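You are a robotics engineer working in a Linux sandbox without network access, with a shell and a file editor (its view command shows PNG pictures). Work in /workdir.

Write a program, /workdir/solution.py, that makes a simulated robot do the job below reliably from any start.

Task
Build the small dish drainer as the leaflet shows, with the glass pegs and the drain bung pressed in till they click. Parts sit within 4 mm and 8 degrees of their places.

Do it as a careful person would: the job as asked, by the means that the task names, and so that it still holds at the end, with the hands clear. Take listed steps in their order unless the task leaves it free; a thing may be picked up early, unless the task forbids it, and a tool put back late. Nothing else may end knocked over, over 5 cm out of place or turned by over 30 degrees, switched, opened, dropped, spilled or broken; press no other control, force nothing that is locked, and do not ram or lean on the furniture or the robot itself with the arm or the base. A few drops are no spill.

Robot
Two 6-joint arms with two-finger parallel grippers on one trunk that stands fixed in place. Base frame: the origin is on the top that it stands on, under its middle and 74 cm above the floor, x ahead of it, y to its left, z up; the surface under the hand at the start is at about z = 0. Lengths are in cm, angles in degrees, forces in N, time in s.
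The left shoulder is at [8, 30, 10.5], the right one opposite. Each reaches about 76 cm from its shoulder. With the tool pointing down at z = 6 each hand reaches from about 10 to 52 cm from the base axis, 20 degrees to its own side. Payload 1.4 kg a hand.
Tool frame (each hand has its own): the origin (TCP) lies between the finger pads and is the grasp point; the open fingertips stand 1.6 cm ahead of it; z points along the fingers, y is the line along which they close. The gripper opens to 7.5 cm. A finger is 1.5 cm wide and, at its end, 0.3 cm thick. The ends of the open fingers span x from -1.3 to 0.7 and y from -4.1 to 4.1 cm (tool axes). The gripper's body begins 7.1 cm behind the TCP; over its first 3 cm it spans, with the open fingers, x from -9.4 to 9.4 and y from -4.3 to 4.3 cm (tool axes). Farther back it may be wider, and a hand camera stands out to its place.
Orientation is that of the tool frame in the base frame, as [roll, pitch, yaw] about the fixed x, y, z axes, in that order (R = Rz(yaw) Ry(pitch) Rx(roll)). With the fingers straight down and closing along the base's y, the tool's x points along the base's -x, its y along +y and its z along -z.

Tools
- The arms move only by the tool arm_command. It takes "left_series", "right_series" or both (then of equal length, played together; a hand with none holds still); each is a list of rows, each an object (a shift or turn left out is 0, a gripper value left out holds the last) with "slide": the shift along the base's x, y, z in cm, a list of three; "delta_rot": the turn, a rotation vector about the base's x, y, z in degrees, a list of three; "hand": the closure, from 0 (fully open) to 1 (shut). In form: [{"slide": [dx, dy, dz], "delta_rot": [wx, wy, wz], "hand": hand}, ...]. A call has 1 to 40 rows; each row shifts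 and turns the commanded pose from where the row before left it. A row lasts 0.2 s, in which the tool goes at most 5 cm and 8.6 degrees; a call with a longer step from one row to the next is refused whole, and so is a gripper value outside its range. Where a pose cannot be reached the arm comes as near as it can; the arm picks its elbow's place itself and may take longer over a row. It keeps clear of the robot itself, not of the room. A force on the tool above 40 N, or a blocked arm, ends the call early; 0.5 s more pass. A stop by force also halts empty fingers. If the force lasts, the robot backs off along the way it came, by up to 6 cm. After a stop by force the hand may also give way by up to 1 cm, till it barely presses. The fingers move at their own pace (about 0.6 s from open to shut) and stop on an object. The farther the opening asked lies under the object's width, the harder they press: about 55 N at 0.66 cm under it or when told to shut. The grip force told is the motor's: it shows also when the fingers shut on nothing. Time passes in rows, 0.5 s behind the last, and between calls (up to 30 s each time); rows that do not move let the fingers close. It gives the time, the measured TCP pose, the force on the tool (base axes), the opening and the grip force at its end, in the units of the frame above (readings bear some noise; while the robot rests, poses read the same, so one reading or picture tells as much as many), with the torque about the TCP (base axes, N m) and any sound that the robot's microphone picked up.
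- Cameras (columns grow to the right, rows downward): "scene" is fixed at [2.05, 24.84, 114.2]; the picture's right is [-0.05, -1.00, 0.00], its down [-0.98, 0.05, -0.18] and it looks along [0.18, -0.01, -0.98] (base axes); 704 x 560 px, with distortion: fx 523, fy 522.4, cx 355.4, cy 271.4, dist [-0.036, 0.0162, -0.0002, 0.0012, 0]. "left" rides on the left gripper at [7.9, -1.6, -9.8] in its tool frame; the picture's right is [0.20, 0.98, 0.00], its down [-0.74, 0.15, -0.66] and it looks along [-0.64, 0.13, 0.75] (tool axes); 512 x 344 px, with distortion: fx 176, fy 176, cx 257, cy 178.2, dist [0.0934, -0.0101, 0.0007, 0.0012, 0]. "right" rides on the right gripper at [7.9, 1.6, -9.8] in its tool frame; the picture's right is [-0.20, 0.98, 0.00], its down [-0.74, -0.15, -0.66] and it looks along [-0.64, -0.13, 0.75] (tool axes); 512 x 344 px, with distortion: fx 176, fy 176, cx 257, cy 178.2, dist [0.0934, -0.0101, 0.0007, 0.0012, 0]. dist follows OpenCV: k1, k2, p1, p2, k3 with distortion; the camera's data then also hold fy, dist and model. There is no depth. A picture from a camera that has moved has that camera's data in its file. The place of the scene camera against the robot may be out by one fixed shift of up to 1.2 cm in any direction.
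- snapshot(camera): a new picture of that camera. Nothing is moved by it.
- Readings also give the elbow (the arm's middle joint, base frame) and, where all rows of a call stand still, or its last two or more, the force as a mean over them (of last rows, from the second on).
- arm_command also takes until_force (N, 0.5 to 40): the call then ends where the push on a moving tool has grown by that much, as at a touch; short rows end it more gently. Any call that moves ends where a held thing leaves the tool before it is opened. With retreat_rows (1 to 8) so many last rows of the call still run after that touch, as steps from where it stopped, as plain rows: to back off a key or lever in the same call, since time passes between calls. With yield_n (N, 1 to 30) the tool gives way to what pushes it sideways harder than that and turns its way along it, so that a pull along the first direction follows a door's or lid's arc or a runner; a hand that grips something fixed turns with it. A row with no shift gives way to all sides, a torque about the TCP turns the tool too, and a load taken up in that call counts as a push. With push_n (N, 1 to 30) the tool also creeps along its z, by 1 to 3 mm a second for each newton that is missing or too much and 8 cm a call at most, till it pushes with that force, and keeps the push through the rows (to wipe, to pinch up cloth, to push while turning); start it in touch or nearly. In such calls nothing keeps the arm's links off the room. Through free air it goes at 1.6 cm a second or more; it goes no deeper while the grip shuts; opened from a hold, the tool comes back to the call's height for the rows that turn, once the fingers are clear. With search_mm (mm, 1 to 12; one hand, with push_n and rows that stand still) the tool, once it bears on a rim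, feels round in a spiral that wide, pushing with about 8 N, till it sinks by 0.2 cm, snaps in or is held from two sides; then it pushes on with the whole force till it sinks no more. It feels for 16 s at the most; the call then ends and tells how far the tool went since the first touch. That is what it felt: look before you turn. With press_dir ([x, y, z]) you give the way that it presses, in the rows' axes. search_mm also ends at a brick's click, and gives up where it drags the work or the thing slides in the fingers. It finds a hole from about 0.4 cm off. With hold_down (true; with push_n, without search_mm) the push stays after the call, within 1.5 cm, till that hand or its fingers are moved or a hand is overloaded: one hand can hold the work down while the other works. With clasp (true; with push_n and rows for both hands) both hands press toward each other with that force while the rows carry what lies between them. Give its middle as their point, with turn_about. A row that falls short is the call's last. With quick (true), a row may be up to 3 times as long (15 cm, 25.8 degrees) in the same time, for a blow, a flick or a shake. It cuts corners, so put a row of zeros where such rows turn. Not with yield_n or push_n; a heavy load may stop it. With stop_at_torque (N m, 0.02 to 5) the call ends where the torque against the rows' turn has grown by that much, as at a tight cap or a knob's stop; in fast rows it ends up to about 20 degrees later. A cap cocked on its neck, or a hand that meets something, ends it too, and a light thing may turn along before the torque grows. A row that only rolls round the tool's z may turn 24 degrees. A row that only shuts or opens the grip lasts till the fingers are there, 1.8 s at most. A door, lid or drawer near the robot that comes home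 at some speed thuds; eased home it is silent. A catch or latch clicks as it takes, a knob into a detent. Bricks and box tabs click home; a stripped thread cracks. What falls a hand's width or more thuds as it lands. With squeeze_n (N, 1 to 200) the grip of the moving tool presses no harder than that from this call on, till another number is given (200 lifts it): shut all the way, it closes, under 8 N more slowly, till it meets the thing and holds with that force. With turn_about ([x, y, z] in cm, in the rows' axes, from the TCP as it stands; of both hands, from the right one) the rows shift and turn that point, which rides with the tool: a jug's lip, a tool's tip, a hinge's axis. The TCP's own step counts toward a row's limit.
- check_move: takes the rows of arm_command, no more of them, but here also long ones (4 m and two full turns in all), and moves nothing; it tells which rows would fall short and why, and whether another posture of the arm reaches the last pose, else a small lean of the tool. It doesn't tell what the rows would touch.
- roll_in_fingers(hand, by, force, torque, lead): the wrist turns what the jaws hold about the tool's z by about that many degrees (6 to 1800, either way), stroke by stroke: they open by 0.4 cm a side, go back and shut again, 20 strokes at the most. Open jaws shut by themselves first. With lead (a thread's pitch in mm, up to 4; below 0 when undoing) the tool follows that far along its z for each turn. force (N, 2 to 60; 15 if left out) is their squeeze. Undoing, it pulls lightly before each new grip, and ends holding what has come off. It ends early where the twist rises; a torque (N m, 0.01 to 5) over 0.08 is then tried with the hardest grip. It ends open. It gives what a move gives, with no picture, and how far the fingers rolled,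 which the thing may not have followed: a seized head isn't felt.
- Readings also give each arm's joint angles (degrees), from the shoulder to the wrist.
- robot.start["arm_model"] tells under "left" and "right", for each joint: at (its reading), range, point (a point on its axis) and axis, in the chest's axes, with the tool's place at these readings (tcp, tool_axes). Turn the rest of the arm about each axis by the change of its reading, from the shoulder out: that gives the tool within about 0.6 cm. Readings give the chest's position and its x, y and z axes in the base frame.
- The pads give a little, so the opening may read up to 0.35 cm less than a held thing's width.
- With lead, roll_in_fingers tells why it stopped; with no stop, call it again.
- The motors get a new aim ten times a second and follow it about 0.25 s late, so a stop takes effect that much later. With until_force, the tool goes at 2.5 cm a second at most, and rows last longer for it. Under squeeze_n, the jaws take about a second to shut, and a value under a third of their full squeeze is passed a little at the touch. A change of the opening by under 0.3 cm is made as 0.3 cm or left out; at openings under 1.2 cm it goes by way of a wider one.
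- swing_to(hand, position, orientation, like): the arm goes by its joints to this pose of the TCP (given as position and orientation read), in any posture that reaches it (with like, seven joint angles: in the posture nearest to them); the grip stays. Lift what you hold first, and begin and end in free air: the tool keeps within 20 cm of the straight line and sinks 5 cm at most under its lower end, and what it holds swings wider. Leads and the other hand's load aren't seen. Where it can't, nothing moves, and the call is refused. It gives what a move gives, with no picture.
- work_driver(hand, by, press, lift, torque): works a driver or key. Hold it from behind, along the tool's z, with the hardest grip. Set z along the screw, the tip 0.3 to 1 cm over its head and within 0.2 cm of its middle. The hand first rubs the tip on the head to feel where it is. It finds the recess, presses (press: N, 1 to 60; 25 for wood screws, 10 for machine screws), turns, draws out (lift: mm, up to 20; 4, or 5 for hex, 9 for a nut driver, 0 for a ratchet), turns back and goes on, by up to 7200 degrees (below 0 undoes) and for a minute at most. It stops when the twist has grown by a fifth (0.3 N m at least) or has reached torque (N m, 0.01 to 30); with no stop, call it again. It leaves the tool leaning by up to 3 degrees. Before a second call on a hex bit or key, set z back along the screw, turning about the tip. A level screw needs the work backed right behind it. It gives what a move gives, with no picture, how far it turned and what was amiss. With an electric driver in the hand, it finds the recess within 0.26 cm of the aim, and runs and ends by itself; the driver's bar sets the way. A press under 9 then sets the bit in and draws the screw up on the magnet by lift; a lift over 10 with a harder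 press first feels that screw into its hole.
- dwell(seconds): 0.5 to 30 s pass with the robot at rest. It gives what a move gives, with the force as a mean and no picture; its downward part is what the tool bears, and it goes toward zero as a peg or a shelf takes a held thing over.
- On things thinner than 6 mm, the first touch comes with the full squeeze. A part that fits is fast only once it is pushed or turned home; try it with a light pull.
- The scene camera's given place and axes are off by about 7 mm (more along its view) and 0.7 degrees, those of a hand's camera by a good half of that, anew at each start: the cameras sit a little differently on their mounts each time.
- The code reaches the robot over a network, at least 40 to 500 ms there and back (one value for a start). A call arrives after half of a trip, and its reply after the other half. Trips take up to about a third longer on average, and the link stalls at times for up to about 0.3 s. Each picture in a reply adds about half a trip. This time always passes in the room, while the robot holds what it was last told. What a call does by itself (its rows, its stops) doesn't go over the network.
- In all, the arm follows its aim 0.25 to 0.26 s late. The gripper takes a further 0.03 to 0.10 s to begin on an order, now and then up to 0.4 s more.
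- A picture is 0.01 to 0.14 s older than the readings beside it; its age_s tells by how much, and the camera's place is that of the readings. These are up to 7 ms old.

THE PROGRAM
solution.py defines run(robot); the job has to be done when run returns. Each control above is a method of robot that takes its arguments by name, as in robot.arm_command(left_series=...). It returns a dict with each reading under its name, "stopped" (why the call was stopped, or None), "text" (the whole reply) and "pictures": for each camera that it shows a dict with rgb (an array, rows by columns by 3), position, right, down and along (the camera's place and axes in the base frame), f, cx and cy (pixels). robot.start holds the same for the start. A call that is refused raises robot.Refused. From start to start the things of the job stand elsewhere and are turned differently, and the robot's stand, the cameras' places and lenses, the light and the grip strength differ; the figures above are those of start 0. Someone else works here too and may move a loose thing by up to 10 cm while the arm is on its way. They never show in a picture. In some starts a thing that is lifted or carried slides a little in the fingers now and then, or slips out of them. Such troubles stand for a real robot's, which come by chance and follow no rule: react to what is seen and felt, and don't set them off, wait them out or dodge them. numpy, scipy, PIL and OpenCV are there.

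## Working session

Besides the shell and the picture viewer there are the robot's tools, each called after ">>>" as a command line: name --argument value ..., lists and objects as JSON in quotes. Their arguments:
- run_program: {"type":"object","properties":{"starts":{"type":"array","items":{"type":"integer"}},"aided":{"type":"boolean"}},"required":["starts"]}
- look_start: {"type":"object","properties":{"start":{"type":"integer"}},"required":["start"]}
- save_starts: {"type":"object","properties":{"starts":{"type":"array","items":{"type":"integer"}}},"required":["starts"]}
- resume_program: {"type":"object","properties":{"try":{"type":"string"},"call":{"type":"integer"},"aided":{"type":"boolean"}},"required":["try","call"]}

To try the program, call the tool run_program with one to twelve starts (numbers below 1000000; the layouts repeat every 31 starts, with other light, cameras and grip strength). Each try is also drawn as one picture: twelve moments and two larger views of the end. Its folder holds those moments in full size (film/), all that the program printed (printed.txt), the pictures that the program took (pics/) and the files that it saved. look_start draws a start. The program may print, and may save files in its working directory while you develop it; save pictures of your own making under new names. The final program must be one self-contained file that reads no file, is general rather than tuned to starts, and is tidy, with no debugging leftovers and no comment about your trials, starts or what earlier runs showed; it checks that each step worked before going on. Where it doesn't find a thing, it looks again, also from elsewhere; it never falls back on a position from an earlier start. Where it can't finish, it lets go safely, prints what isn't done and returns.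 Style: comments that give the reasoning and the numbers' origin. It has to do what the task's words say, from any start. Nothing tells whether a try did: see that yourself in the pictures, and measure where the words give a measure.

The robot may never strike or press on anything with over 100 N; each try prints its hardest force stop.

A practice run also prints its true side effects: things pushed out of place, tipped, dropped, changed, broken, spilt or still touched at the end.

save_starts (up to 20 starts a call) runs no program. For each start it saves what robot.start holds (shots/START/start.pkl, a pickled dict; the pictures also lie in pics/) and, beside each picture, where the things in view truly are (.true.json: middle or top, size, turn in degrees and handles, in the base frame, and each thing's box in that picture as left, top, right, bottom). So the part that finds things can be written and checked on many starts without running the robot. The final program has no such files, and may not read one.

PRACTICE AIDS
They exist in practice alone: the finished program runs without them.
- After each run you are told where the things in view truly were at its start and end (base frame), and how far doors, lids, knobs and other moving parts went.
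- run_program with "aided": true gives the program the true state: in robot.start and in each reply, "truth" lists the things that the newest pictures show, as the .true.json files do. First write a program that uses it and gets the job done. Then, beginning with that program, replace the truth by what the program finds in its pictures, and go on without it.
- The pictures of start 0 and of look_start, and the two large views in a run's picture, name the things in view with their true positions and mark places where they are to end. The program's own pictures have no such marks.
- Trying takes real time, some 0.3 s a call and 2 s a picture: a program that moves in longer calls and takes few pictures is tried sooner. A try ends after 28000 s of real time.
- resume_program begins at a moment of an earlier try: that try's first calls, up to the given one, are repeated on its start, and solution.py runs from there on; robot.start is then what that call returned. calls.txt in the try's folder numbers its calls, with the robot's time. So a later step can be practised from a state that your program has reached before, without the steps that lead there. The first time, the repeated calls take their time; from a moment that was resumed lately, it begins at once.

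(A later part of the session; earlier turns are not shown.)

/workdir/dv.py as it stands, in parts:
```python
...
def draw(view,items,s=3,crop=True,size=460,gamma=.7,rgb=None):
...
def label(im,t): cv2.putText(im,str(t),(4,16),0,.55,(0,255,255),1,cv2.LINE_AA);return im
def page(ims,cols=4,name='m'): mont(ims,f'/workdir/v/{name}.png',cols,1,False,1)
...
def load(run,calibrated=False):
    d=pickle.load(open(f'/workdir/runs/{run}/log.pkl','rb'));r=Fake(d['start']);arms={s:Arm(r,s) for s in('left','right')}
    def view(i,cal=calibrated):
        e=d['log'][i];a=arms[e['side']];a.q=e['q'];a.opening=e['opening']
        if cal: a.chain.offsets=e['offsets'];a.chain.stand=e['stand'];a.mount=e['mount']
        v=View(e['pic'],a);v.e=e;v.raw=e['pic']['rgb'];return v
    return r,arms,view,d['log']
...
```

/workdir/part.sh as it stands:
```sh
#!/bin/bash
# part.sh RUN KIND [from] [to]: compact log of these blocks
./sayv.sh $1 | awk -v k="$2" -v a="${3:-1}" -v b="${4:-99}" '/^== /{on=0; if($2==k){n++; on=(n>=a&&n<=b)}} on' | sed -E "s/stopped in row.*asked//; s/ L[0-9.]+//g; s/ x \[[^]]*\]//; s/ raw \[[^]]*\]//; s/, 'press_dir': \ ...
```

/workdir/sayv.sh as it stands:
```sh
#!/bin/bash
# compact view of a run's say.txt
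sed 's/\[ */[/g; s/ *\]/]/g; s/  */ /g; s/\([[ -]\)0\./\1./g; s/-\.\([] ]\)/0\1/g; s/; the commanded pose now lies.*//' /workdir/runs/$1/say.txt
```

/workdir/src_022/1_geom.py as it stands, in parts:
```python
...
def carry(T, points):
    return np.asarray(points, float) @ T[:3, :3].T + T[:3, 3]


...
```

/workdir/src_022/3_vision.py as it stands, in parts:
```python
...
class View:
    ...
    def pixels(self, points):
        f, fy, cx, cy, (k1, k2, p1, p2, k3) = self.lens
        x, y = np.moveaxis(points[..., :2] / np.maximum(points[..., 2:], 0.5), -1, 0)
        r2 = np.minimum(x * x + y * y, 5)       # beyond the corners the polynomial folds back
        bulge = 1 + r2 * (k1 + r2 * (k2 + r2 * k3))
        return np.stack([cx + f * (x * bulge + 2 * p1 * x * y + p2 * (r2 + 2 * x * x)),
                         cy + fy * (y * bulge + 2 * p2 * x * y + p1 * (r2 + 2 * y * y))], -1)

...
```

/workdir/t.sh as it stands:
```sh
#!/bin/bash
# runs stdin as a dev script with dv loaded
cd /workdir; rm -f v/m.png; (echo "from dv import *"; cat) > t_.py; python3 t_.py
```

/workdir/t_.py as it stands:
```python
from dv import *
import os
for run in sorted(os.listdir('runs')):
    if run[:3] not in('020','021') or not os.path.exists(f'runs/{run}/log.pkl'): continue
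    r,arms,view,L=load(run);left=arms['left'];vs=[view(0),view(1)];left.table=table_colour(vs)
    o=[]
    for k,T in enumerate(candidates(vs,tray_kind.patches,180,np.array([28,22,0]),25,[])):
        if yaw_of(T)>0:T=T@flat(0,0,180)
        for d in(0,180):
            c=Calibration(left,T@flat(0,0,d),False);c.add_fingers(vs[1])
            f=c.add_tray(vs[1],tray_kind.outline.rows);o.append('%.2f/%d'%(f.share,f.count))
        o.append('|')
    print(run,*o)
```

>>> run_program --starts '[47,52,53,51,57,61,33,34,37,38,41,44]' --aided true

```text
start 47: the program ran to its end; ended at 1073 s after 543 calls; force stops 0; side effects: none; picture: runs/023_start47/film.png
truly, at the start (base frame, cm): drainer base middle [27.4, 7.6, 1.2], turned -91.0 degrees; drainer rail middle [49.0, 23.0, 0.9], turned -90.0 degrees; drainer rail middle [47.3, -6.5, 0.9], turned -88.0 degrees; plate hoop middle [24.0, 37.2, 5.1], turned 8.0 degrees; plate hoop middle [27.3, 37.7, 5.1], turned 8.0 degrees; plate hoop middle [30.7, 38.2, 5.1], turned 8.0 degrees; plate hoop middle [34.1, 38.7, 5.1], turned 8.0 degrees; plate hoop middle [37.4, 39.2, 5.1], turned 8.0 degrees; plate hoop middle [40.8, 39.7, 5.1], turned 8.0 degrees; plate hoop middle [44.2, 40.1, 5.1], turned 8.0 degrees; cutlery cup middle [22.6, -19.8, 4.3], turned -88.0 degrees; cup divider middle [32.8, -32.4, 5.7], turned -90.0 degrees; glass peg middle [36.0, -16.6, 5.6], turned -89.0 degrees; glass peg middle [41.6, -16.5, 5.6], turned -89.0 degrees; glass peg middle [36.1, -22.2, 5.6], turned -89.0 degrees; glass peg middle [41.7, -22.1, 5.6], turned -89.0 degrees
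truly, at the end (base frame, cm): drainer base middle [27.4, 7.6, 1.2], turned -91.0 degrees; drainer rail middle [36.4, 12.0, 1.7], turned 89.0 degrees; drainer rail middle [27.4, 12.1, 1.7], turned -91.0 degrees; plate hoop middle [31.7, 1.9, 5.5], turned -90.0 degrees; plate hoop middle [31.8, 5.2, 5.5], turned -90.0 degrees; plate hoop middle [31.8, 8.9, 5.5], turned -90.0 degrees; plate hoop middle [31.8, 12.0, 5.5], turned -90.0 degrees; plate hoop middle [31.9, 15.4, 5.5], turned -91.0 degrees; plate hoop middle [31.9, 19.1, 5.5], turned -90.0 degrees; plate hoop middle [32.0, 22.3, 5.5], turned 90.0 degrees; cutlery cup middle [31.6, -7.5, 5.1], turned -91.0 degrees; cup divider middle [31.6, -7.4, 6.5], turned 89.0 degrees; glass peg middle [20.0, 23.2, 6.1], turned -5.0 degrees; glass peg middle [19.8, 0.7, 6.1], turned -41.0 degrees; glass peg middle [19.9, 15.7, 6.1], turned -40.0 degrees; glass peg middle [19.9, 8.2, 6.1], turned -41.0 degrees
All parts are in their seats.

start 52: the program ran to its end; ended at 829 s after 376 calls; force stops 0; side effects: none; picture: runs/023_start52/film.png
truly, at the start (base frame, cm): drainer base middle [30.0, 37.1, 1.2], turned -86.0 degrees; drainer rail middle [46.4, 54.5, 0.9], turned -88.0 degrees; drainer rail middle [49.0, 22.0, 0.9], turned -90.0 degrees; plate hoop middle [12.1, 67.9, 5.1], turned -5.0 degrees; plate hoop middle [15.5, 67.6, 5.1], turned -5.0 degrees; plate hoop middle [18.9, 67.3, 5.1], turned -5.0 degrees; plate hoop middle [22.2, 67.0, 5.1], turned -5.0 degrees; plate hoop middle [25.6, 66.6, 5.1], turned -5.0 degrees; plate hoop middle [29.0, 66.3, 5.1], turned -5.0 degrees; plate hoop middle [32.4, 66.0, 5.1], turned -5.0 degrees; cutlery cup middle [22.6, 10.3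, 4.3], turned -100.0 degrees; glass peg middle [37.4, 10.4, 5.6], turned -87.0 degrees; glass peg middle [42.9, 10.7, 5.6], turned -87.0 degrees; glass peg middle [37.6, 4.8, 5.6], turned -87.0 degrees; glass peg middle [43.2, 5.1, 5.6], turned -87.0 degrees; drain bung middle [12.4, 3.4, 1.3], turned -119.0 degrees
truly, at the end (base frame, cm): drainer base middle [30.0, 37.1, 1.2], turned -86.0 degrees; drainer rail middle [40.3, 42.5, 1.9], turned -86.0 degrees; drainer rail middle [48.6, 22.2, 0.9], turned -87.0 degrees; plate hoop middle [12.1, 67.9, 5.1], turned -5.0 degrees; plate hoop middle [15.5, 67.6, 5.1], turned -5.0 degrees; plate hoop middle [18.9, 67.3, 5.1], turned -5.0 degrees; plate hoop middle [22.2, 67.0, 5.1], turned -5.0 degrees; plate hoop middle [25.6, 66.6, 5.1], turned -5.0 degrees; plate hoop middle [29.0, 66.3, 5.1], turned -5.0 degrees; plate hoop middle [32.4, 66.0, 5.1], turned -5.0 degrees; cutlery cup middle [35.7, 22.5, 5.1], turned -86.0 degrees; cup divider middle [35.7, 22.5, 6.5], turned -86.0 degrees; glass peg middle [21.3, 52.0, 6.1], turned -16.0 degrees; glass peg middle [22.5, 37.0, 6.1], turned -36.0 degrees; glass peg middle [21.9, 44.5, 6.1], turned -16.0 degrees; glass peg middle [23.0, 29.6, 6.1], turned -96.0 degrees
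Starting over: the rail slipped out of the fingers.
Starting over: the base is not at its place.
Starting over: the base is not at its place.
Starting over: the base is not at its place.
Starting over: the base is not at its place.
Starting over: the base is not at its place.
Starting over: the base is not at its place.
Starting over: the base is not at its place.
Starting over: the base is not at its place.
Starting over: the base is not at its place.
Starting over: the base is not at its place.
Starting over: the base is not at its place.
Starting over: the base is not at its place.
Starting over: the base is not at its place.
Starting over: the base is not at its place.
Not done: rail, rail, hoop, hoop, hoop, hoop, hoop, hoop, hoop.

start 53: the program ran to its end; ended at 1033 s after 550 calls; force stops 0; side effects: none; picture: runs/023_start53/film.png
truly, at the start (base frame, cm): drainer base middle [26.6, 32.6, 1.2], turned -98.0 degrees; drainer rail middle [44.0, 48.0, 0.9], turned -90.0 degrees; drainer rail middle [44.0, 17.0, 0.9], turned -90.0 degrees; plate hoop middle [10.5, 66.4, 5.1], turned -11.0 degrees; plate hoop middle [13.8, 65.7, 5.1], turned -11.0 degrees; plate hoop middle [17.2, 65.1, 5.1], turned -11.0 degrees; plate hoop middle [20.5, 64.4, 5.1], turned -11.0 degrees; plate hoop middle [23.9, 63.8, 5.1], turned -11.0 degrees; plate hoop middle [27.2, 63.2, 5.1], turned -11.0 degrees; plate hoop middle [30.5, 62.5, 5.1], turned -11.0 degrees; cutlery cup middle [20.0, 5.5, 4.3], turned -96.0 degrees; cup divider middle [23.9, -3.6, 5.7], turned -107.0 degrees; glass peg middle [33.7, 2.9, 5.6], turned -113.0 degrees; glass peg middle [38.8, 0.7, 5.6], turned -113.0 degrees; glass peg middle [31.5, -2.3, 5.6], turned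 -113.0 degrees; glass peg middle [36.6, -4.5, 5.6], turned -113.0 degrees
truly, at the end (base frame, cm): drainer base middle [26.6, 32.6, 1.2], turned -98.0 degrees; drainer rail middle [36.1, 35.9, 1.7], turned -98.0 degrees; drainer rail middle [27.2, 37.1, 1.7], turned 82.0 degrees; plate hoop middle [30.2, 26.4, 5.5], turned -97.0 degrees; plate hoop middle [30.6, 29.8, 5.5], turned -98.0 degrees; plate hoop middle [31.1, 33.1, 5.5], turned -98.0 degrees; plate hoop middle [31.6, 36.7, 5.5], turned -98.0 degrees; plate hoop middle [32.0, 39.9, 5.5], turned -98.0 degrees; plate hoop middle [32.5, 43.1, 5.5], turned -98.0 degrees; plate hoop middle [33.0, 46.6, 5.5], turned -98.0 degrees; cutlery cup middle [28.9, 17.2, 5.1], turned -98.0 degrees; cup divider middle [29.0, 17.3, 6.5], turned -98.0 degrees; glass peg middle [20.3, 41.6, 6.1], turned -19.0 degrees; glass peg middle [18.2, 26.7, 6.1], turned -18.0 degrees; glass peg middle [21.3, 49.0, 6.1], turned -18.0 degrees; glass peg middle [19.2, 34.1, 6.1], turned -99.0 degrees
Starting over: the rail is not at its place.
Starting over: the bung is not at its place.
All parts are in their seats.

start 51: the program ran to its end; ended at 1398 s after 610 calls; force stops 0; side effects: none; picture: runs/023_start51/film.png
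truly, at the start (base frame, cm): drainer base middle [25.8, 31.7, 1.2], turned -89.0 degrees; drainer rail middle [43.1, 53.8, 0.9], turned -91.0 degrees; drainer rail middle [43.6, 13.3, 0.9], turned -93.0 degrees; plate hoop middle [16.5, 61.0, 5.1], turned 2.0 degrees; plate hoop middle [19.9, 61.2, 5.1], turned 2.0 degrees; plate hoop middle [23.3, 61.3, 5.1], turned 2.0 degrees; plate hoop middle [26.7, 61.4, 5.1], turned 2.0 degrees; plate hoop middle [30.1, 61.6, 5.1], turned 2.0 degrees; plate hoop middle [33.5, 61.7, 5.1], turned 2.0 degrees; plate hoop middle [36.9, 61.9, 5.1], turned 2.0 degrees; cutlery cup middle [16.9, 6.6, 4.3], turned -95.0 degrees; cup divider middle [23.9, -7.1, 5.7], turned -111.0 degrees; glass peg middle [31.0, 3.1, 5.6], turned -81.0 degrees; glass peg middle [36.6, 4.0, 5.6], turned -81.0 degrees; glass peg middle [31.9, -2.4, 5.6], turned -81.0 degrees; glass peg middle [37.4, -1.5, 5.6], turned -81.0 degrees
truly, at the end (base frame, cm): drainer base middle [25.8, 31.7, 1.2], turned -89.0 degrees; drainer rail middle [34.7, 36.3, 1.7], turned -89.0 degrees; drainer rail middle [25.7, 36.1, 1.7], turned 91.0 degrees; plate hoop middle [30.4, 25.9, 5.5], turned -89.0 degrees; plate hoop middle [30.3, 29.6, 5.5], turned -89.0 degrees; plate hoop middle [30.2, 32.8, 5.5], turned -89.0 degrees; plate hoop middle [30.1, 36.2, 5.5], turned -89.0 degrees; plate hoop middle [30.0, 39.6, 5.5], turned -89.0 degrees; cutlery cup middle [30.6, 16.7, 5.1], turned -89.0 degrees; cup divider middle [30.5, 16.8, 6.5], turned -89.0 degrees; glass peg middle [18.0, 47.0, 6.1], turned 21.0 degrees; glass peg middle [18.1, 39.5, 6.1], turned 42.0 degrees; glass peg middle [18.5, 24.5, 6.1], turned 22.0 degrees; drain bung middle [21.4, 14.3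, 2.0], turned 118.0 degrees; seal ring middle [18.0, -52.0, 1.0], turned -90.0 degrees; seal ring middle [18.0, -43.0, 1.0], turned -90.0 degrees
Starting over: the bung slipped out of the fingers.
Starting over: the bung slipped out of the fingers.
Starting over: the bung is not at its place.
Starting over: the bung is not at its place.
Starting over: the bung is not at its place.
Starting over: the bung is not at its place.
Starting over: the bung is not at its place.
Not done: bung.

start 57: the program ran to its end; ended at 1410 s after 617 calls; force stops 0; side effects: none; picture: runs/023_start57/film.png
truly, at the start (base frame, cm): drainer base middle [27.6, 11.5, 1.2], turned -92.0 degrees; drainer rail middle [43.6, 26.8, 0.9], turned -92.0 degrees; drainer rail middle [43.7, -2.7, 0.9], turned -93.0 degrees; plate hoop middle [12.0, 47.9, 5.1], turned -16.0 degrees; plate hoop middle [15.3, 46.9, 5.1], turned -16.0 degrees; plate hoop middle [18.5, 45.9, 5.1], turned -16.0 degrees; plate hoop middle [21.8, 45.0, 5.1], turned -16.0 degrees; plate hoop middle [25.0, 44.0, 5.1], turned -16.0 degrees; plate hoop middle [28.3, 43.1, 5.1], turned -16.0 degrees; plate hoop middle [31.6, 42.1, 5.1], turned -16.0 degrees; cutlery cup middle [18.4, -15.9, 4.3], turned -91.0 degrees; cup divider middle [23.5, -25.2, 5.7], turned -82.0 degrees; glass peg middle [31.0, -13.8, 5.6], turned -91.0 degrees; glass peg middle [36.6, -13.9, 5.6], turned -91.0 degrees; glass peg middle [30.9, -19.4, 5.6], turned -91.0 degrees; glass peg middle [36.5, -19.5, 5.6], turned -91.0 degrees
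truly, at the end (base frame, cm): drainer base middle [27.6, 11.5, 1.2], turned -92.0 degrees; drainer rail middle [36.7, 15.6, 1.7], turned -92.0 degrees; drainer rail middle [27.7, 15.9, 1.7], turned -92.0 degrees; plate hoop middle [31.9, 5.5, 5.5], turned -92.0 degrees; plate hoop middle [31.9, 8.9, 5.5], turned -92.0 degrees; plate hoop middle [32.1, 12.3, 5.5], turned -92.0 degrees; plate hoop middle [32.2, 15.7, 5.5], turned -92.0 degrees; plate hoop middle [32.3, 19.2, 5.5], turned -92.0 degrees; plate hoop middle [32.5, 22.8, 5.5], turned -92.0 degrees; plate hoop middle [32.6, 26.2, 5.5], turned -92.0 degrees; cutlery cup middle [31.7, -3.6, 5.1], turned -92.0 degrees; cup divider middle [31.7, -3.7, 6.5], turned -92.0 degrees; glass peg middle [20.4, 19.7, 6.1], turned -70.0 degrees; glass peg middle [36.7, -9.2, 5.0], turned -89.0 degrees; glass peg middle [20.7, 27.2, 6.1], turned -71.0 degrees; glass peg middle [19.9, 4.7, 6.1], turned 8.0 degrees
Starting over: the fingers met something on their way down.
Starting over: the fingers met something on their way down.
Starting over: the base is not at its place.
Giving up: the base was not found.
Not done: peg.

start 61: the program ran to its end; ended at 1070 s after 495 calls; force stops 0; side effects: none; picture: runs/023_start61/film.png
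truly, at the start (base frame, cm): drainer base middle [28.2, 32.1, 1.2], turned -91.0 degrees; drainer rail middle [44.0, 48.0, 0.9], turned -90.0 degrees; drainer rail middle [44.0, 16.5, 0.9], turned -89.0 degrees; plate hoop middle [12.0, 60.3, 5.1], turned 14.0 degrees; plate hoop middle [15.3, 61.1, 5.1], turned 14.0 degrees; plate hoop middle [18.6, 61.9, 5.1], turned 14.0 degrees; plate hoop middle [21.9, 62.7, 5.1], turned 14.0 degrees; plate hoop middle [25.2, 63.6, 5.1], turned 14.0 degrees; plate hoop middle [28.5, 64.4, 5.1], turned 14.0 degrees; plate hoop middle [31.8, 65.2, 5.1], turned 14.0 degrees; cutlery cup middle [18.1, 6.5, 4.3], turned -98.0 degrees; cup divider middle [24.3, -7.4, 5.7], turned -86.0 degrees; glass peg middle [32.0, 3.8, 5.6], turned -93.0 degrees; glass peg middle [31.7, -1.8, 5.6], turned -93.0 degrees; glass peg middle [37.3, -2.1, 5.6], turned -93.0 degrees; drain bung middle [4.6, 9.0, 1.3], turned -68.0 degrees
truly, at the end (base frame, cm): drainer base middle [28.1, 32.1, 1.2], turned -91.0 degrees; drainer rail middle [37.2, 36.4, 1.7], turned -91.0 degrees; drainer rail middle [28.2, 36.6, 1.7], turned 89.0 degrees; plate hoop middle [32.4, 26.3, 5.5], turned -92.0 degrees; plate hoop middle [32.5, 29.7, 5.5], turned -91.0 degrees; plate hoop middle [32.6, 33.1, 5.5], turned -91.0 degrees; plate hoop middle [32.7, 36.6, 5.5], turned -91.0 degrees; plate hoop middle [32.7, 39.9, 5.5], turned -91.0 degrees; plate hoop middle [32.8, 43.3, 5.5], turned -91.0 degrees; plate hoop middle [32.9, 46.7, 5.5], turned -91.0 degrees; cutlery cup middle [32.3, 17.0, 5.1], turned -92.0 degrees; cup divider middle [32.3, 17.1, 6.5], turned -92.0 degrees; glass peg middle [20.8, 40.3, 6.1], turned -10.0 degrees; glass peg middle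 [20.5, 25.3, 6.1], turned -51.0 degrees; glass peg middle [21.0, 47.8, 6.1], turned 9.0 degrees; glass peg middle [20.6, 32.8, 6.1], turned 29.0 degrees
Starting over: the rail is not at its place.
All parts are in their seats.

start 33: the program ran to its end; ended at 997 s after 501 calls; force stops 0; side effects: none; picture: runs/023_start33/film.png
truly, at the start (base frame, cm): drainer base middle [25.9, 31.5, 1.2], turned -91.0 degrees; drainer rail middle [41.9, 51.9, 0.9], turned -90.0 degrees; drainer rail middle [41.7, 19.3, 0.9], turned -91.0 degrees; plate hoop middle [8.6, 62.4, 5.1], turned 3.0 degrees; plate hoop middle [12.0, 62.5, 5.1], turned 3.0 degrees; plate hoop middle [15.4, 62.7, 5.1], turned 3.0 degrees; plate hoop middle [18.8, 62.8, 5.1], turned 3.0 degrees; plate hoop middle [22.2, 63.0, 5.1], turned 3.0 degrees; plate hoop middle [25.6, 63.1, 5.1], turned 3.0 degrees; plate hoop middle [29.0, 63.3, 5.1], turned 3.0 degrees; cutlery cup middle [18.0, 5.0, 4.3], turned -91.0 degrees; cup divider middle [27.0, -7.7, 5.7], turned -74.0 degrees; glass peg middle [31.1, 5.7, 5.6], turned -92.0 degrees; glass peg middle [36.7, 5.5, 5.6], turned -92.0 degrees; glass peg middle [30.9, 0.1, 5.6], turned -92.0 degrees; glass peg middle [36.5, -0.1, 5.6], turned -92.0 degrees
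truly, at the end (base frame, cm): drainer base middle [25.9, 31.5, 1.2], turned -91.0 degrees; drainer rail middle [34.9, 35.8, 1.7], turned -91.0 degrees; drainer rail middle [25.9, 36.0, 1.7], turned 89.0 degrees; plate hoop middle [30.2, 25.6, 5.5], turned -91.0 degrees; plate hoop middle [30.3, 29.1, 5.5], turned -91.0 degrees; plate hoop middle [30.3, 32.5, 5.5], turned -91.0 degrees; plate hoop middle [30.4, 35.9, 5.5], turned -91.0 degrees; plate hoop middle [30.4, 39.3, 5.5], turned -91.0 degrees; plate hoop middle [30.4, 42.7, 5.5], turned -91.0 degrees; plate hoop middle [30.6, 45.9, 5.5], turned -91.0 degrees; cutlery cup middle [30.2, 16.5, 5.1], turned -91.0 degrees; cup divider middle [30.1, 16.4, 6.5], turned -91.0 degrees; glass peg middle [18.4, 32.1, 6.1], turned 29.0 degrees; glass peg middle [18.6, 47.0, 6.1], turned 69.0 degrees; glass peg middle [18.3, 24.6, 6.1], turned -10.0 degrees; drain bung middle [18.2, 16.6, 2.2], turned -138.0 degrees
All parts are in their seats.

start 34: the program ran to its end; ended at 1400 s after 643 calls; force stops 0; side effects: none; picture: runs/023_start34/film.png
truly, at the start (base frame, cm): drainer base middle [28.4, 35.4, 1.2], turned -90.0 degrees; drainer rail middle [46.3, 54.5, 0.9], turned -88.0 degrees; drainer rail middle [49.0, 22.0, 0.9], turned -90.0 degrees; plate hoop middle [15.9, 68.4, 5.1], turned -7.0 degrees; plate hoop middle [19.3, 68.0, 5.1], turned -7.0 degrees; plate hoop middle [22.7, 67.6, 5.1], turned -7.0 degrees; plate hoop middle [26.0, 67.2, 5.1], turned -7.0 degrees; plate hoop middle [29.4, 66.8, 5.1], turned -7.0 degrees; plate hoop middle [32.8, 66.3, 5.1], turned -7.0 degrees; plate hoop middle [36.2, 65.9, 5.1], turned -7.0 degrees; cutlery cup middle [24.8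, 9.9, 4.3], turned -94.0 degrees; glass peg middle [36.7, 11.3, 5.6], turned -87.0 degrees; glass peg middle [42.2, 11.6, 5.6], turned -87.0 degrees; glass peg middle [36.9, 5.7, 5.6], turned -87.0 degrees; glass peg middle [42.5, 6.0, 5.6], turned -87.0 degrees; white filter cartridge middle [38.5, -20.5, 4.0], turned -90.0 degrees
truly, at the end (base frame, cm): drainer base middle [28.4, 35.4, 1.2], turned -90.0 degrees; drainer rail middle [37.4, 39.8, 1.7], turned -90.0 degrees; drainer rail middle [28.4, 39.9, 1.7], turned 90.0 degrees; plate hoop middle [32.8, 29.7, 5.5], turned -90.0 degrees; plate hoop middle [32.8, 32.8, 5.5], turned -90.0 degrees; plate hoop middle [32.8, 36.4, 5.5], turned -90.0 degrees; plate hoop middle [32.8, 39.8, 5.5], turned -91.0 degrees; plate hoop middle [32.8, 43.2, 5.5], turned -91.0 degrees; plate hoop middle [32.8, 46.6, 5.5], turned -91.0 degrees; plate hoop middle [32.8, 50.0, 5.5], turned -90.0 degrees; cutlery cup middle [32.8, 20.4, 5.1], turned -90.0 degrees; cup divider middle [32.9, 20.4, 6.5], turned -90.0 degrees; glass peg middle [20.9, 50.9, 6.1], turned -40.0 degrees; glass peg middle [20.9, 35.9, 6.1], turned -60.0 degrees; glass peg middle [20.9, 43.4, 6.1], turned -1.0 degrees; glass peg middle [20.9, 28.4, 6.1], turned -1.0 degrees
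Starting over: the rail slipped out of the fingers.
All parts are in their seats.

start 37: the program ran to its end; ended at 1012 s after 502 calls; force stops 0; side effects: none; picture: runs/023_start37/film.png
truly, at the start (base frame, cm): drainer base middle [27.9, 32.4, 1.2], turned -92.0 degrees; drainer rail middle [44.5, 46.6, 0.9], turned -88.0 degrees; drainer rail middle [45.0, 15.6, 0.9], turned -95.0 degrees; plate hoop middle [18.2, 64.6, 5.1], turned -6.0 degrees; plate hoop middle [21.6, 64.2, 5.1], turned -6.0 degrees; plate hoop middle [24.9, 63.9, 5.1], turned -6.0 degrees; plate hoop middle [28.3, 63.6, 5.1], turned -6.0 degrees; plate hoop middle [35.1, 62.9, 5.1], turned -6.0 degrees; plate hoop middle [38.5, 62.6, 5.1], turned -6.0 degrees; cutlery cup middle [17.2, 4.5, 4.3], turned -94.0 degrees; cup divider middle [23.5, -5.5, 5.7], turned -97.0 degrees; glass peg middle [31.4, 5.5, 5.6], turned -89.0 degrees; glass peg middle [37.0, 5.6, 5.6], turned -89.0 degrees; glass peg middle [31.5, -0.1, 5.6], turned -89.0 degrees; glass peg middle [37.1, 0.0, 5.6], turned -89.0 degrees; drain bung middle [15.4, -4.6, 1.3], turned -85.0 degrees
truly, at the end (base frame, cm): drainer base middle [27.9, 32.4, 1.2], turned -92.0 degrees; drainer rail middle [37.0, 36.5, 1.7], turned -92.0 degrees; drainer rail middle [28.0, 36.9, 1.7], turned 88.0 degrees; plate hoop middle [32.1, 26.5, 5.5], turned -93.0 degrees; plate hoop middle [32.2, 30.0, 5.5], turned -93.0 degrees; plate hoop middle [32.3, 33.3, 5.5], turned -93.0 degrees; plate hoop middle [32.5, 36.7, 5.5], turned -92.0 degrees; plate hoop middle [32.6, 40.2, 5.5], turned -93.0 degrees; plate hoop middle [32.7, 43.5, 5.5], turned -92.0 degrees; plate hoop middle [32.9, 46.9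, 5.5], turned -92.0 degrees; cutlery cup middle [31.7, 17.3, 5.1], turned -92.0 degrees; cup divider middle [31.7, 17.2, 6.5], turned -92.0 degrees; glass peg middle [21.0, 48.2, 6.1], turned 27.0 degrees; glass peg middle [20.4, 33.3, 6.1], turned -52.0 degrees; glass peg middle [20.7, 40.7, 6.1], turned -12.0 degrees; glass peg middle [20.1, 25.8, 6.1], turned -112.0 degrees
All parts are in their seats.

start 38: the program ran to its end; ended at 1051 s after 480 calls; force stops 0; side effects: none; picture: runs/023_start38/film.png
truly, at the start (base frame, cm): drainer base middle [25.3, 31.8, 1.2], turned -91.0 degrees; drainer rail middle [43.7, 49.7, 0.9], turned -89.0 degrees; drainer rail middle [44.0, 17.0, 0.9], turned -90.0 degrees; plate hoop middle [11.2, 62.4, 5.1], turned -1.0 degrees; plate hoop middle [14.6, 62.4, 5.1], turned -1.0 degrees; plate hoop middle [18.0, 62.3, 5.1], turned -1.0 degrees; plate hoop middle [21.4, 62.3, 5.1], turned -1.0 degrees; plate hoop middle [24.8, 62.2, 5.1], turned -1.0 degrees; plate hoop middle [28.2, 62.1, 5.1], turned -1.0 degrees; plate hoop middle [31.6, 62.1, 5.1], turned -1.0 degrees; cutlery cup middle [21.1, 4.9, 4.3], turned -99.0 degrees; cup divider middle [31.0, -6.7, 5.7], turned -98.0 degrees; glass peg middle [33.8, 7.7, 5.6], turned -106.0 degrees; glass peg middle [39.2, 6.1, 5.6], turned -106.0 degrees; glass peg middle [32.3, 2.3, 5.6], turned -106.0 degrees; glass peg middle [37.6, 0.8, 5.6], turned -106.0 degrees
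truly, at the end (base frame, cm): drainer base middle [25.3, 31.8, 1.2], turned -91.0 degrees; drainer rail middle [34.3, 36.1, 1.7], turned -91.0 degrees; drainer rail middle [25.3, 36.3, 1.7], turned 89.0 degrees; plate hoop middle [29.6, 26.0, 5.5], turned -91.0 degrees; plate hoop middle [29.6, 29.6, 5.5], turned -91.0 degrees; plate hoop middle [29.7, 32.9, 5.5], turned -91.0 degrees; plate hoop middle [29.7, 36.0, 5.5], turned -91.0 degrees; plate hoop middle [29.8, 39.6, 5.5], turned -91.0 degrees; plate hoop middle [29.9, 43.0, 5.5], turned -91.0 degrees; plate hoop middle [29.9, 46.4, 5.5], turned -91.0 degrees; cutlery cup middle [29.4, 16.8, 5.1], turned -91.0 degrees; cup divider middle [29.4, 16.9, 6.5], turned -91.0 degrees; glass peg middle [17.9, 40.0, 6.1], turned -31.0 degrees; glass peg middle [17.6, 25.0, 6.1], turned -32.0 degrees; glass peg middle [17.8, 32.5, 6.1], turned -110.0 degrees; drain bung middle [17.5, 16.9, 2.2], turned -2.0 degrees
Starting over: the bung is not at its place.
All parts are in their seats.

start 41: the program ran to its end; ended at 1079 s after 543 calls; force stops 0; side effects: none; picture: runs/023_start41/film.png
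truly, at the start (base frame, cm): drainer base middle [25.4, 33.1, 1.2], turned -86.0 degrees; drainer rail middle [45.5, 46.6, 0.9], turned -91.0 degrees; drainer rail middle [44.0, 17.0, 0.9], turned -90.0 degrees; plate hoop middle [8.8, 66.6, 5.1], turned -14.0 degrees; plate hoop middle [12.1, 65.7, 5.1], turned -14.0 degrees; plate hoop middle [15.4, 64.9, 5.1], turned -14.0 degrees; plate hoop middle [18.7, 64.1, 5.1], turned -14.0 degrees; plate hoop middle [22.0, 63.3, 5.1], turned -14.0 degrees; plate hoop middle [25.3, 62.4, 5.1], turned -14.0 degrees; plate hoop middle [28.6, 61.6, 5.1], turned -14.0 degrees; cutlery cup middle [17.1, 6.7, 4.3], turned -77.0 degrees; cup divider middle [29.1, -7.0, 5.7], turned -87.0 degrees; glass peg middle [33.3, 6.0, 5.6], turned -90.0 degrees; glass peg middle [38.9, 5.9, 5.6], turned -90.0 degrees; glass peg middle [33.2, 0.4, 5.6], turned -90.0 degrees; glass peg middle [38.8, 0.3, 5.6], turned -90.0 degrees
truly, at the end (base frame, cm): drainer base middle [25.4, 33.1, 1.2], turned -86.0 degrees; drainer rail middle [34.0, 38.2, 1.7], turned -86.0 degrees; drainer rail middle [25.0, 37.6, 1.7], turned 94.0 degrees; plate hoop middle [30.2, 27.7, 5.5], turned -87.0 degrees; plate hoop middle [30.0, 31.1, 5.5], turned -86.0 degrees; plate hoop middle [29.3, 41.3, 5.5], turned -86.0 degrees; cutlery cup middle [30.8, 18.5, 5.1], turned -86.0 degrees; cup divider middle [30.8, 18.5, 6.5], turned -86.0 degrees; glass peg middle [16.9, 48.1, 6.1], turned -16.0 degrees; glass peg middle [18.4, 25.6, 6.1], turned -15.0 degrees; glass peg middle [17.4, 40.6, 6.1], turned 4.0 degrees; glass peg middle [17.9, 33.1, 6.1], turned -97.0 degrees; drain bung middle [18.9, 17.6, 2.1], turned 180.0 degrees; seal ring middle [18.0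, -52.0, 1.0], turned -90.0 degrees; seal ring middle [18.0, -43.0, 1.0], turned -90.0 degrees; seal rest middle [18.0, -43.0, 0.4], turned -90.0 degrees
Starting over: the rail is not at its place.
All parts are in their seats.

start 44: the program ran to its end; ended at 965 s after 479 calls; force stops 0; side effects: none; picture: runs/023_start44/film.png
truly, at the start (base frame, cm): drainer base middle [26.0, 31.2, 1.2], turned -89.0 degrees; drainer rail middle [41.8, 50.8, 0.9], turned -94.0 degrees; drainer rail middle [42.8, 19.3, 0.9], turned -86.0 degrees; plate hoop middle [10.7, 60.5, 5.1], turned 7.0 degrees; plate hoop middle [14.1, 60.9, 5.1], turned 7.0 degrees; plate hoop middle [17.5, 61.3, 5.1], turned 7.0 degrees; plate hoop middle [20.9, 61.7, 5.1], turned 7.0 degrees; plate hoop middle [24.2, 62.1, 5.1], turned 7.0 degrees; plate hoop middle [27.6, 62.5, 5.1], turned 7.0 degrees; plate hoop middle [31.0, 62.9, 5.1], turned 7.0 degrees; cutlery cup middle [16.9, 4.4, 4.3], turned -92.0 degrees; cup divider middle [28.1, -7.0, 5.7], turned -75.0 degrees; glass peg middle [31.1, 7.1, 5.6], turned -85.0 degrees; glass peg middle [36.7, 7.5, 5.6], turned -85.0 degrees; glass peg middle [31.5, 1.5, 5.6], turned -85.0 degrees; glass peg middle [37.1, 2.0, 5.6], turned -85.0 degrees
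truly, at the end (base frame, cm): drainer base middle [26.0, 31.2, 1.2], turned -89.0 degrees; drainer rail middle [34.9, 35.8, 1.7], turned -89.0 degrees; drainer rail middle [25.9, 35.7, 1.7], turned 91.0 degrees; plate hoop middle [30.4, 25.8, 5.5], turned -90.0 degrees; plate hoop middle [30.4, 29.2, 5.5], turned -90.0 degrees; plate hoop middle [30.4, 32.4, 5.5], turned -90.0 degrees; plate hoop middle [30.3, 35.7, 5.5], turned -90.0 degrees; plate hoop middle [30.3, 39.2, 5.5], turned -90.0 degrees; plate hoop middle [30.3, 42.8, 5.5], turned -90.0 degrees; plate hoop middle [30.2, 45.9, 5.5], turned -90.0 degrees; cutlery cup middle [30.5, 16.2, 5.1], turned -90.0 degrees; cup divider middle [30.5, 16.3, 6.5], turned -90.0 degrees; glass peg middle [18.5, 31.7, 6.1], turned -41.0 degrees; glass peg middle [18.4, 39.2, 6.1], turned 0.0 degrees; glass peg middle [18.5, 24.2, 6.1], turned -20.0 degrees; drain bung middle [18.6, 16.2, 2.2], turned -53.0 degrees
Starting over: the hoop slipped out of the fingers.
All parts are in their seats.
```

```bash
cd /workdir; ./dig.py 023 | cut -c1-700; W=250 ./part.sh 023_start52 rail 1 3
```

```text
# 023_start33 r1 r1 h1 h3 h1 h1 h1 h1 h3 c6~S<feel -.08 [-.63 -.01 1.07 -.02 .09 -.12] [2.3 .2 2.8]>~@c281/v76 d1 p1 p1 p1 p1 b1
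# 023_start34 r0<!the rail slipped out of the fingers>@c22/v11 r1<SEARCH rail>@c39/v15 r8~<feel .38 [1.45 -.08 1.31 .02 -2.38 -.14] [.7 . 2.6]>S<feel .48 [1.05 -.07 1.68 .02 -1.24 .09] [.3 -.8 .5]>~S~@c68/v22 h7<feel -.19 [-.05 .56 1.43 .08 .3 -.04] [.2 -1.1 10.7]>@c148/v33 h1 h1 h1 h9<feel .74 [.07 .62 2.39 .14 .03 -.21] [-.6 . 8.]><feel .00 [.04 .69 1.65 .05 .02 -.07] [.2 -.3 7.1]>@c288/v64 h1 h1 c2~ d2 p1 p1 p1 p1 b3S~@c602/v128
# 023_start37 r1 r1 h5<feel -.29 [.05 .76 1.33 .23 .35 -.41] [-1.8 -1.4 8.7]>@c79/v25 h2 h1 h2 h2 h2 h1 c1 d1 p1 p1 p1 p1 b1
# 023_start38 r1 r1 h1 h1 h1 h1 h1 h1 h1 c2~ d3 p1 p1 p1 p1 b0<!the bung is not at its place>@c443/v114 b1<SEARCH bung>@c452/v117
# 023_start41 r0<!the rail is not at its place>@c22/v11 r2<SEARCH rail>~@c32/v14 r2~ h3 h1 h2 h1 h1 h2 h2 c4~ d2 p4 p1 p2 p1 b1
# 023_start44 r1 r1 h2 h1 h1 h0<!the hoop slipped out of the fingers>@c159/v46 h1<SEARCH hoop><pin hoop stand .67><pin base .24>@c174/v54 h1 h1 h1<placed .70/88 z0.35>@c264/v75 c1 d1 p1 p1S@c367/v102 p1S@c394/v108 p1 b1
# 023_start47 r1 r1 h4 h4 h1 h2 h2 h1 h1 c1<cal right>@c300/v80 d1 p1<not home>@c367/v94 p0 p1 p1 p1 b2~
# 023_start51 r1 r1 h2 h1 h1 h1 h1 h1 h7<feel .97 [-.17 -.54 2.6 .02 -.25 -.07] [.6 -.1 10.4]><feel -.05 [-.31 -.59 1.58 -.11 .21 -.05] [.4 .7 9.4]>@c237/v67 c1 d1 p1 p1 p1 p1 b0<!the bung slipped out of the fingers>@c463/v115 b3<SEARCH bung>~<!the bung slipped out of the fingers>@c479/v123 b0<SEARCH bung><pin base .42><!the bung is not at its place>@c525/v140 b0<SEARCH bung><!the bung is not at its place>@c551/v143 b0<SEARCH bung><!the bung is not at its place>@c561/v147 b0<SEARCH bung><!the bung is not at its place>@c573/v150 b0<SEARCH bung><pin base .00><!the bung is not at its place>@c583/v161
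# 023_start52 r0<!the rail slipped out of the fingers>@c22/v11 r0<SEARCH rail><pin base .63><!the base is not at its place>@c47/v22 r0<SEARCH base><!the base is not at its place>@c63/v24 r0<SEARCH base><!the base is not at its place>@c71/v26 r0<SEARCH base><!the base is not at its place>@c79/v28 r0<SEARCH base><!the base is not at its place>@c90/v31 r0<SEARCH base><!the base is not at its place>@c98/v33 r0<SEARCH base><!the base is not at its place>@c106/v35 r0<SEARCH base><!the base is not at its place>@c126/v40 r0<SEARCH base><!the base is not at its place>@c131/v42 r0<SEARCH base><!the base is not at its place>@c136/v44 r0<SEARCH base><!the base is not at its place>@c143/v47 r0<SEARCH bas
# 023_start53 r1 r0<!the rail is not at its place>@c50/v18 r1<SEARCH rail><placed .93/177 z0.30><not home>@c59/v21 r1 h1 h1 h1 h1 h7<feel 1.06 [.03 .59 2.65 -.12 .61 .29] [-.1 -.2 9.3]><feel -.05 [.08 .6 1.58 0 .28 0] [.2 -.5 7.8]>@c223/v65 h1 h1 c1 d1 p1 p1S@c423/v109 p1 p1 b0<!the bung is not at its place>@c506/v127 b1<SEARCH bung>@c520/v131
# 023_start57 r2 r2~S@c54/v18 h10<feel -.29 [-.01 .69 1.33 -.04 .26 .03] [. 1.2 7.6]>@c87/v26 h1 h1 h2 h2 h2 h1 c5~<feel .14 [-.72 -.26 1.23 -.62 .01 .04] [-1.7 3.9 .8]>@c331/v79 d1 p0<!the fingers met something on their way down>@c413/v95 p2 p1 p0<!the fingers met something on their way down>@c485/v109 p0<!the base is not at its place>@c498/v111 p0<SEARCH base><!the base was not found>@c514/v p1<SEARCH base><cal right>@c543/v132 b1
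# 023_start61 r0<!the rail is not at its place>@c22/v11 r1<SEARCH rail>@c32/v14 r3~ h1 h1 h1 h1 h1 h1 h1 c2~ d2 p1 p1 p1S@c407/v105 p1 b2~
== rail 0 22
 v11 rail .95 151 [-.02 -.27 .06 -.05 -.09 .16] v12 rail .94 139 [-.09 -.07 .08 -.03 -.18 -.31]
 v13 rail .94 111 [.23 .05 .23 .3 -.5 .21] shut 2.16 [-.27 -.04 -.12 -.58 -.07 -.18] axis [. .01 -1.] [-35.15 54.1 48.86 74.61 92.79 56.92]
 v14 base .82 197 [.11 .09 .02 . -.03 -.07]
 v15 base .82 129 [-.04 .04 .03 .05 .07 .12] held .90 .98 103 [-.01 .02 .03 .08 -.04 .16] [-.05 . .07 .01 .3 .3] off [-.2 .01 4.28 -.25 .07 .75]
 v16 base .74 107 [-.1 -.02 -.01 -.2 .03 .02] held .90 .94 107 [-.01 .01 .03 .09 -.05 .12] [-.03 .01 .06 .11 .07 .18] off [-.2 .04 3.23 -.42 .52 .14]

TROUBLE the rail slipped out of the fingers
== rail 1 47
 SEARCH rail
 pin base .63 [-.25 -1.53 .02 7.5 -2.08 1.3]
 v22 base .59 288 [-.1 -.22 -.07 .17 .35 -.01]
TROUBLE the base is not at its place
== rail 2 63
 SEARCH base
 v24 base .58 427 [-.16 .2 -.04 -.11 .14 -.09]
TROUBLE the base is not at its place
```

View /workdir/runs/023_start52/film.png

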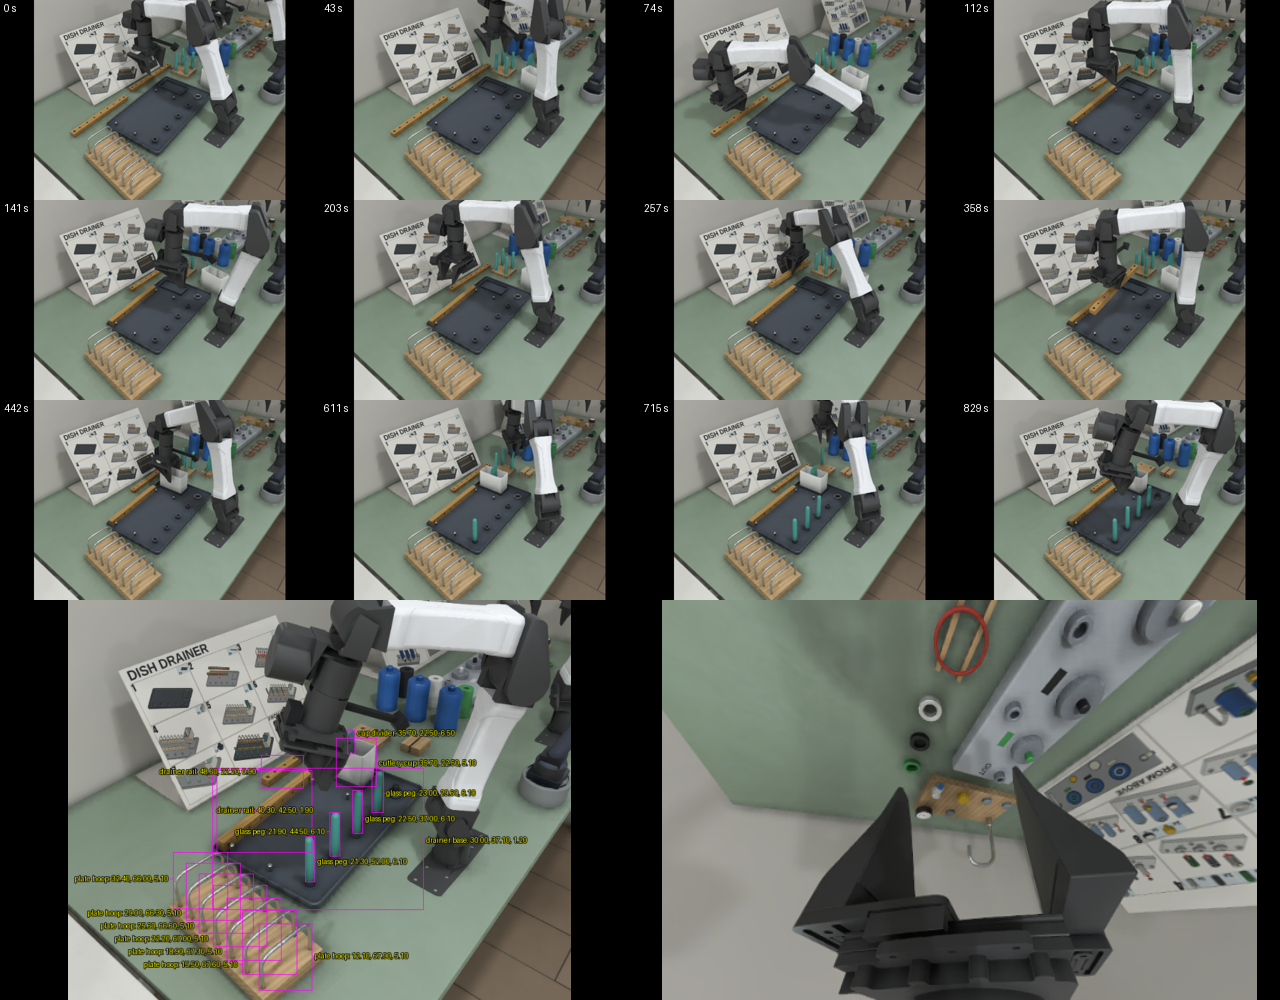

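```bash
cd /workdir && W=250 ./part.sh 023_start51 bung 1 3; echo ------; W=250 ./part.sh 023_start57 peg 1 1;  W=250 ./part.sh 023_start57 peg 4 7; for s in 52 34 44 51; do grep -n -B0 "left the tool" runs/023_start$s/calls.txt | cut -c1-200; done; sed -n 40,47p runs/023_start52/calls.txt | cut -c1-200
```

```text
== bung 0 463
 v115 bung 1.00 52 [.02 -.3 -.11 .05 .03 -.01] v116 bung 1.00 47 [.15 -.11 -.12 .03 -.01 .02]
 v117 bung .90 31 [-.13 -.07 -.11 . .1 -.04] shut 1.26 [.18 0 .05 -.22 .29 .02] axis [0 -.01 -1.] [80.55 30.26 87.86 63.93 86.49 -2.72]

TROUBLE the bung slipped out of the fingers
== bung 1 479
 SEARCH bung
 v123 bung .81 42 [.16 -.45 .01 -.06 . .01] v124 bung .67 39 [.09 -.1 .21 -.2 -.06 .01]
 v125 bung .60 30 [-.37 -.31 .19 -.23 .08 -.21] shut 1.06 [.21 -.46 .37 .67 .49 .14] axis [.07 -.35 -.94] [79.92 38.72 73.06 49.85 87.4 -3.06]
 v126 base .92 432 [-.1 .08 .07 .15 .21 .24]
 v127 base .90 297 [.22 .2 .02 .16 .21 -.27] held .33 .37 30 [-.01 -.02 .02 -.02 .02 -.01] [.03 -.11 .69 -1.78 -.33 -.02] off [.31 .53 3.34 .58 .11 1.31]
 v128 base .89 289 [.14 .16 .02 .25 .19 -.18] held .43 .45 30 [-.06 .01 -.02 -.01 .08 -.03] [-.04 -.15 -.13 -2.36 -.35 -.06] off [.11 -.07 2.38 -.03 -.03 -.59]
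 PECK [. .] [-.07 -.07 .79 -.12 .26 -.03] [-1. -.9 3.4] 1.06
 PECK [.06 .02] [-.06 .01 .8 -.07 -.2 .04] [-2. 1.9 2.9] 1.06
 >516 t1207 l p [19.42 16.95 5.05] z [.32 -.04 -.95] F [-1.9 -.4 5.] op 1.06 {'push_n': 8, 'search_mm': 4} ['the left tool went since the first touch: [.06, .0, .02]']
 RUB [.03 0 .82 2.07 .65 -.75]
 v129 base .91 317 [-.02 .13 .07 .27 .15 .06] held .30 .41 30 [-.01 0 .01 -.01 .03 -.01] [-.04 -.03 .61 -.24 0 -.02] off [.04 -1.15 1.76 -.74 -.01 -.29]
 PECK [.13 .02] [.06 -.03 .78 .23 -.02 -.04] [.3 -1.2 .8] 1.06

TROUBLE the bung slipped out of the fingers
== bung 2 525
 SEARCH bung
 pin base .42 [.19 -.08 -.14 -3.28 -1.57 .03]
 v140 bung .37 41 [.9 -.29 .25 -.03 -.36 -.04]
TROUBLE the bung is not at its place
------
== peg 0 413
 v95 peg stand .92 190 [-.03 -.07 .04 -.05 .33 -.03] v96 peg stand .93 170 [-.19 .09 .04 0 .37 -.12]
TROUBLE the fingers met something on their way down
== peg 0 485
 v109 peg stand .99 180 [-.62 -.56 .02 -.26 .43 2.7] v110 peg stand 1.00 177 [-.07 -.41 .08 -.34 .57 .3] >494 t1130 l p [38.62 -14.46 16.01] z [.47 -.32 -.82] F [-1. 1.1 .1] op 3.26 ["left hand out of reach, approached as far as the arm can: row 5 (r

TROUBLE the fingers met something on their way down
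== peg 1 498
 v111 peg stand .99 174 [-.3 .03 .15 -.31 .59 -.25] v112 peg stand .98 162 [-.05 -.27 .02 -.32 .45 .2]
 v113 peg stand .98 169 [-.11 -.12 .19 .03 .78 -.17] shut 1.33 [-.21 .03 -.02 .47 .31 .11] axis [.48 -.24 -.84] [57. 44.61 51.48 54.96 104.33 28.5]
 >512 t1164 l p [36.91 -13.19 22.47] z [.55 -.35 -.76] F [1. -.7 -1.5] op 1.33 ["left hand out of reach, approached as far as the arm can: row 7 (row 7: the arm can't take that pose from this posture; short by 2.1 cm and 1.0 degrees)"]
 v114 base .00 0 [. . . . . .]
TROUBLE the base is not at its place
== peg 2 514
 SEARCH base

TROUBLE the base was not found
== peg 0 543
 SEARCH base
cal right [.92 .96 .8 .98] [.55 -.31 .76 2.96 -.45 1.23] [2.02 -.14 -.13 .06 -.49 0 -.01 -.01]
 v132 peg stand .71 203 [-.22 -.14 .24 -.51 -.04 -3.11] v133 peg stand .68 211 [-.05 -.13 .22 -.34 .09 -.1]
 v134 peg stand .63 190 [-.06 -.23 .24 -.39 -.18 .08] shut 1.33 [-.07 .02 .16 -.57 -.05 -.02] axis [.01 -.01 -1.] [17.37 19.72 86.8 70.27 90.86 6.44]
 v135 base .93 418 [-.01 .14 -.12 .04 -.07 .14]
 v136 base .99 413 [.17 .03 0 -.18 .04 -.33] held .93 .93 57 [-.06 .01 -.05 -.11 .15 .] [-.06 -.03 -.12 -.15 .12 .] off [-.18 .07 4.1 -2.26 2.01 1.52]
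 v137 base .98 406 [.13 .02 . -.12 -.04 -.31] held .93 .95 57 [-.04 .04 -.05 .03 .09 0] [-.04 . -.19 .1 .1 0] off [-.11 .01 2.67 .32 .11 .25]
 PECK [. .] [.01 -.07 .29 .09 -.41 .02] [.7 3.3 2.3] 1.33
 >579 t1322 r p [20.43 4.69 10.69] z [. .01 -1.] F [-1.2 -3.5 -1.8] op 1.33 {'until_force': 5}  
 DOWN [.06 .01 .26 -.26 -.18 .12]
 >580 t1324 r p [20.41 4.64 10.4] z [. .01 -1.] F [-1.1 1. 14.6] op 1.33 {'push_n': 15} ['heard: snap', 'heard=snap']
 >581 t1327 r p [20.4 4.73 10.53] z [.01 .01 -1.] F [. -.7 1.3] op 1.33 {'push_n': 1} 
40 96.1 s arm_command
41 96.4 s snapshot
42 98.9 s arm_command
43 99.2 s snapshot
44 101.9 s arm_command
45 103.7 s arm_command
46 104.9 s arm_command
47 108.3 s arm_command
```

```bash
cd /workdir && ./sayv.sh 023_start57 | awk '/^== peg 0 485/,/^== peg 0 543/' | cut -c1-420 | head -30;  ./sayv.sh 023_start57 | grep -A3 "^== peg 0 413" | cut -c1-400; ./t.sh <<'E'
r,arms,view,L=load('023_start51',True);o=[]
for i in (118,123,125,130,140,150):
    v=view(i);print(i,v.e['tag'],[(t['centre'],t.get('yaw'),{k:x for k,x in t.items() if k not in('name','centre','yaw','box')}) for t in (v.e['truth'] or []) if 'bung' in t['name']])
    b=[t for t in v.e['truth'] if 'bung' in t['name']]
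    c=v.pixels(carry(inv(v.camera),np.array(b[0]['centre']))) if b else (256,125)
    o.append(label(draw(v,[],1,(*c,80),400,.6,v.raw),i))
page(o,3)
E
```

```text
== peg 0 485
 v109 peg stand .99 180 [-.62 -.56 .02 -.26 .43 2.7] v110 peg stand 1.00 177 [-.07 -.41 .08 -.34 .57 .3] L0.23 >494 t1130 l p [38.62 -14.46 16.01] z [.47 -.32 -.82] F [-1. 1.1 .1] op 3.26 ["left hand out of reach, approached as far as the arm can: row 5 (row 5: the arm can't take that pose from this posture; short by .4 cm and 1.0 degrees)"]
 L1.44 L0.24
TROUBLE the fingers met something on their way down
== peg 1 498
 v111 peg stand .99 174 [-.3 .03 .15 -.31 .59 -.25] v112 peg stand .98 162 [-.05 -.27 .02 -.32 .45 .2] L0.40 L0.03
 v113 peg stand .98 169 [-.11 -.12 .19 .03 .78 -.17] raw [-.21 .03 -.02 .47 .31 .11] shut 1.33 [-.21 .03 -.02 .47 .31 .11] axis [.48 -.24 -.84] x [-.76 .37 -.54] [57. 44.61 51.48 54.96 104.33 28.5]
 >512 t1164 l p [36.91 -13.19 22.47] z [.55 -.35 -.76] F [1. -.7 -1.5] op 1.33 ["left hand out of reach, approached as far as the arm can: row 7 (row 7: the arm can't take that pose from this posture; short by 2.1 cm and 1.0 degrees)"]
 v114 base .00 0 [. . . . . .]
TROUBLE the base is not at its place
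== peg 2 514
 SEARCH base

TROUBLE the base was not found
 >541 t1228 l p [36.77 -13.28 12.1] z [.47 -.2 -.86] F [3. -4.4 2.2] op 1.33 {'until_force': 4} stopped in row 7 (left hand): the force on the tool changed by as much as was asked 
== peg 0 543
== peg 0 413
 v95 peg stand .92 190 [-.03 -.07 .04 -.05 .33 -.03] v96 peg stand .93 170 [-.19 .09 .04 0 .37 -.12] L0.19 L0.07
TROUBLE the fingers met something on their way down
== peg 1 425
118 search bung []
123 hover bung []
125 shut bung []
130 search bung []
140 hover bung []
150 hover bung []
```

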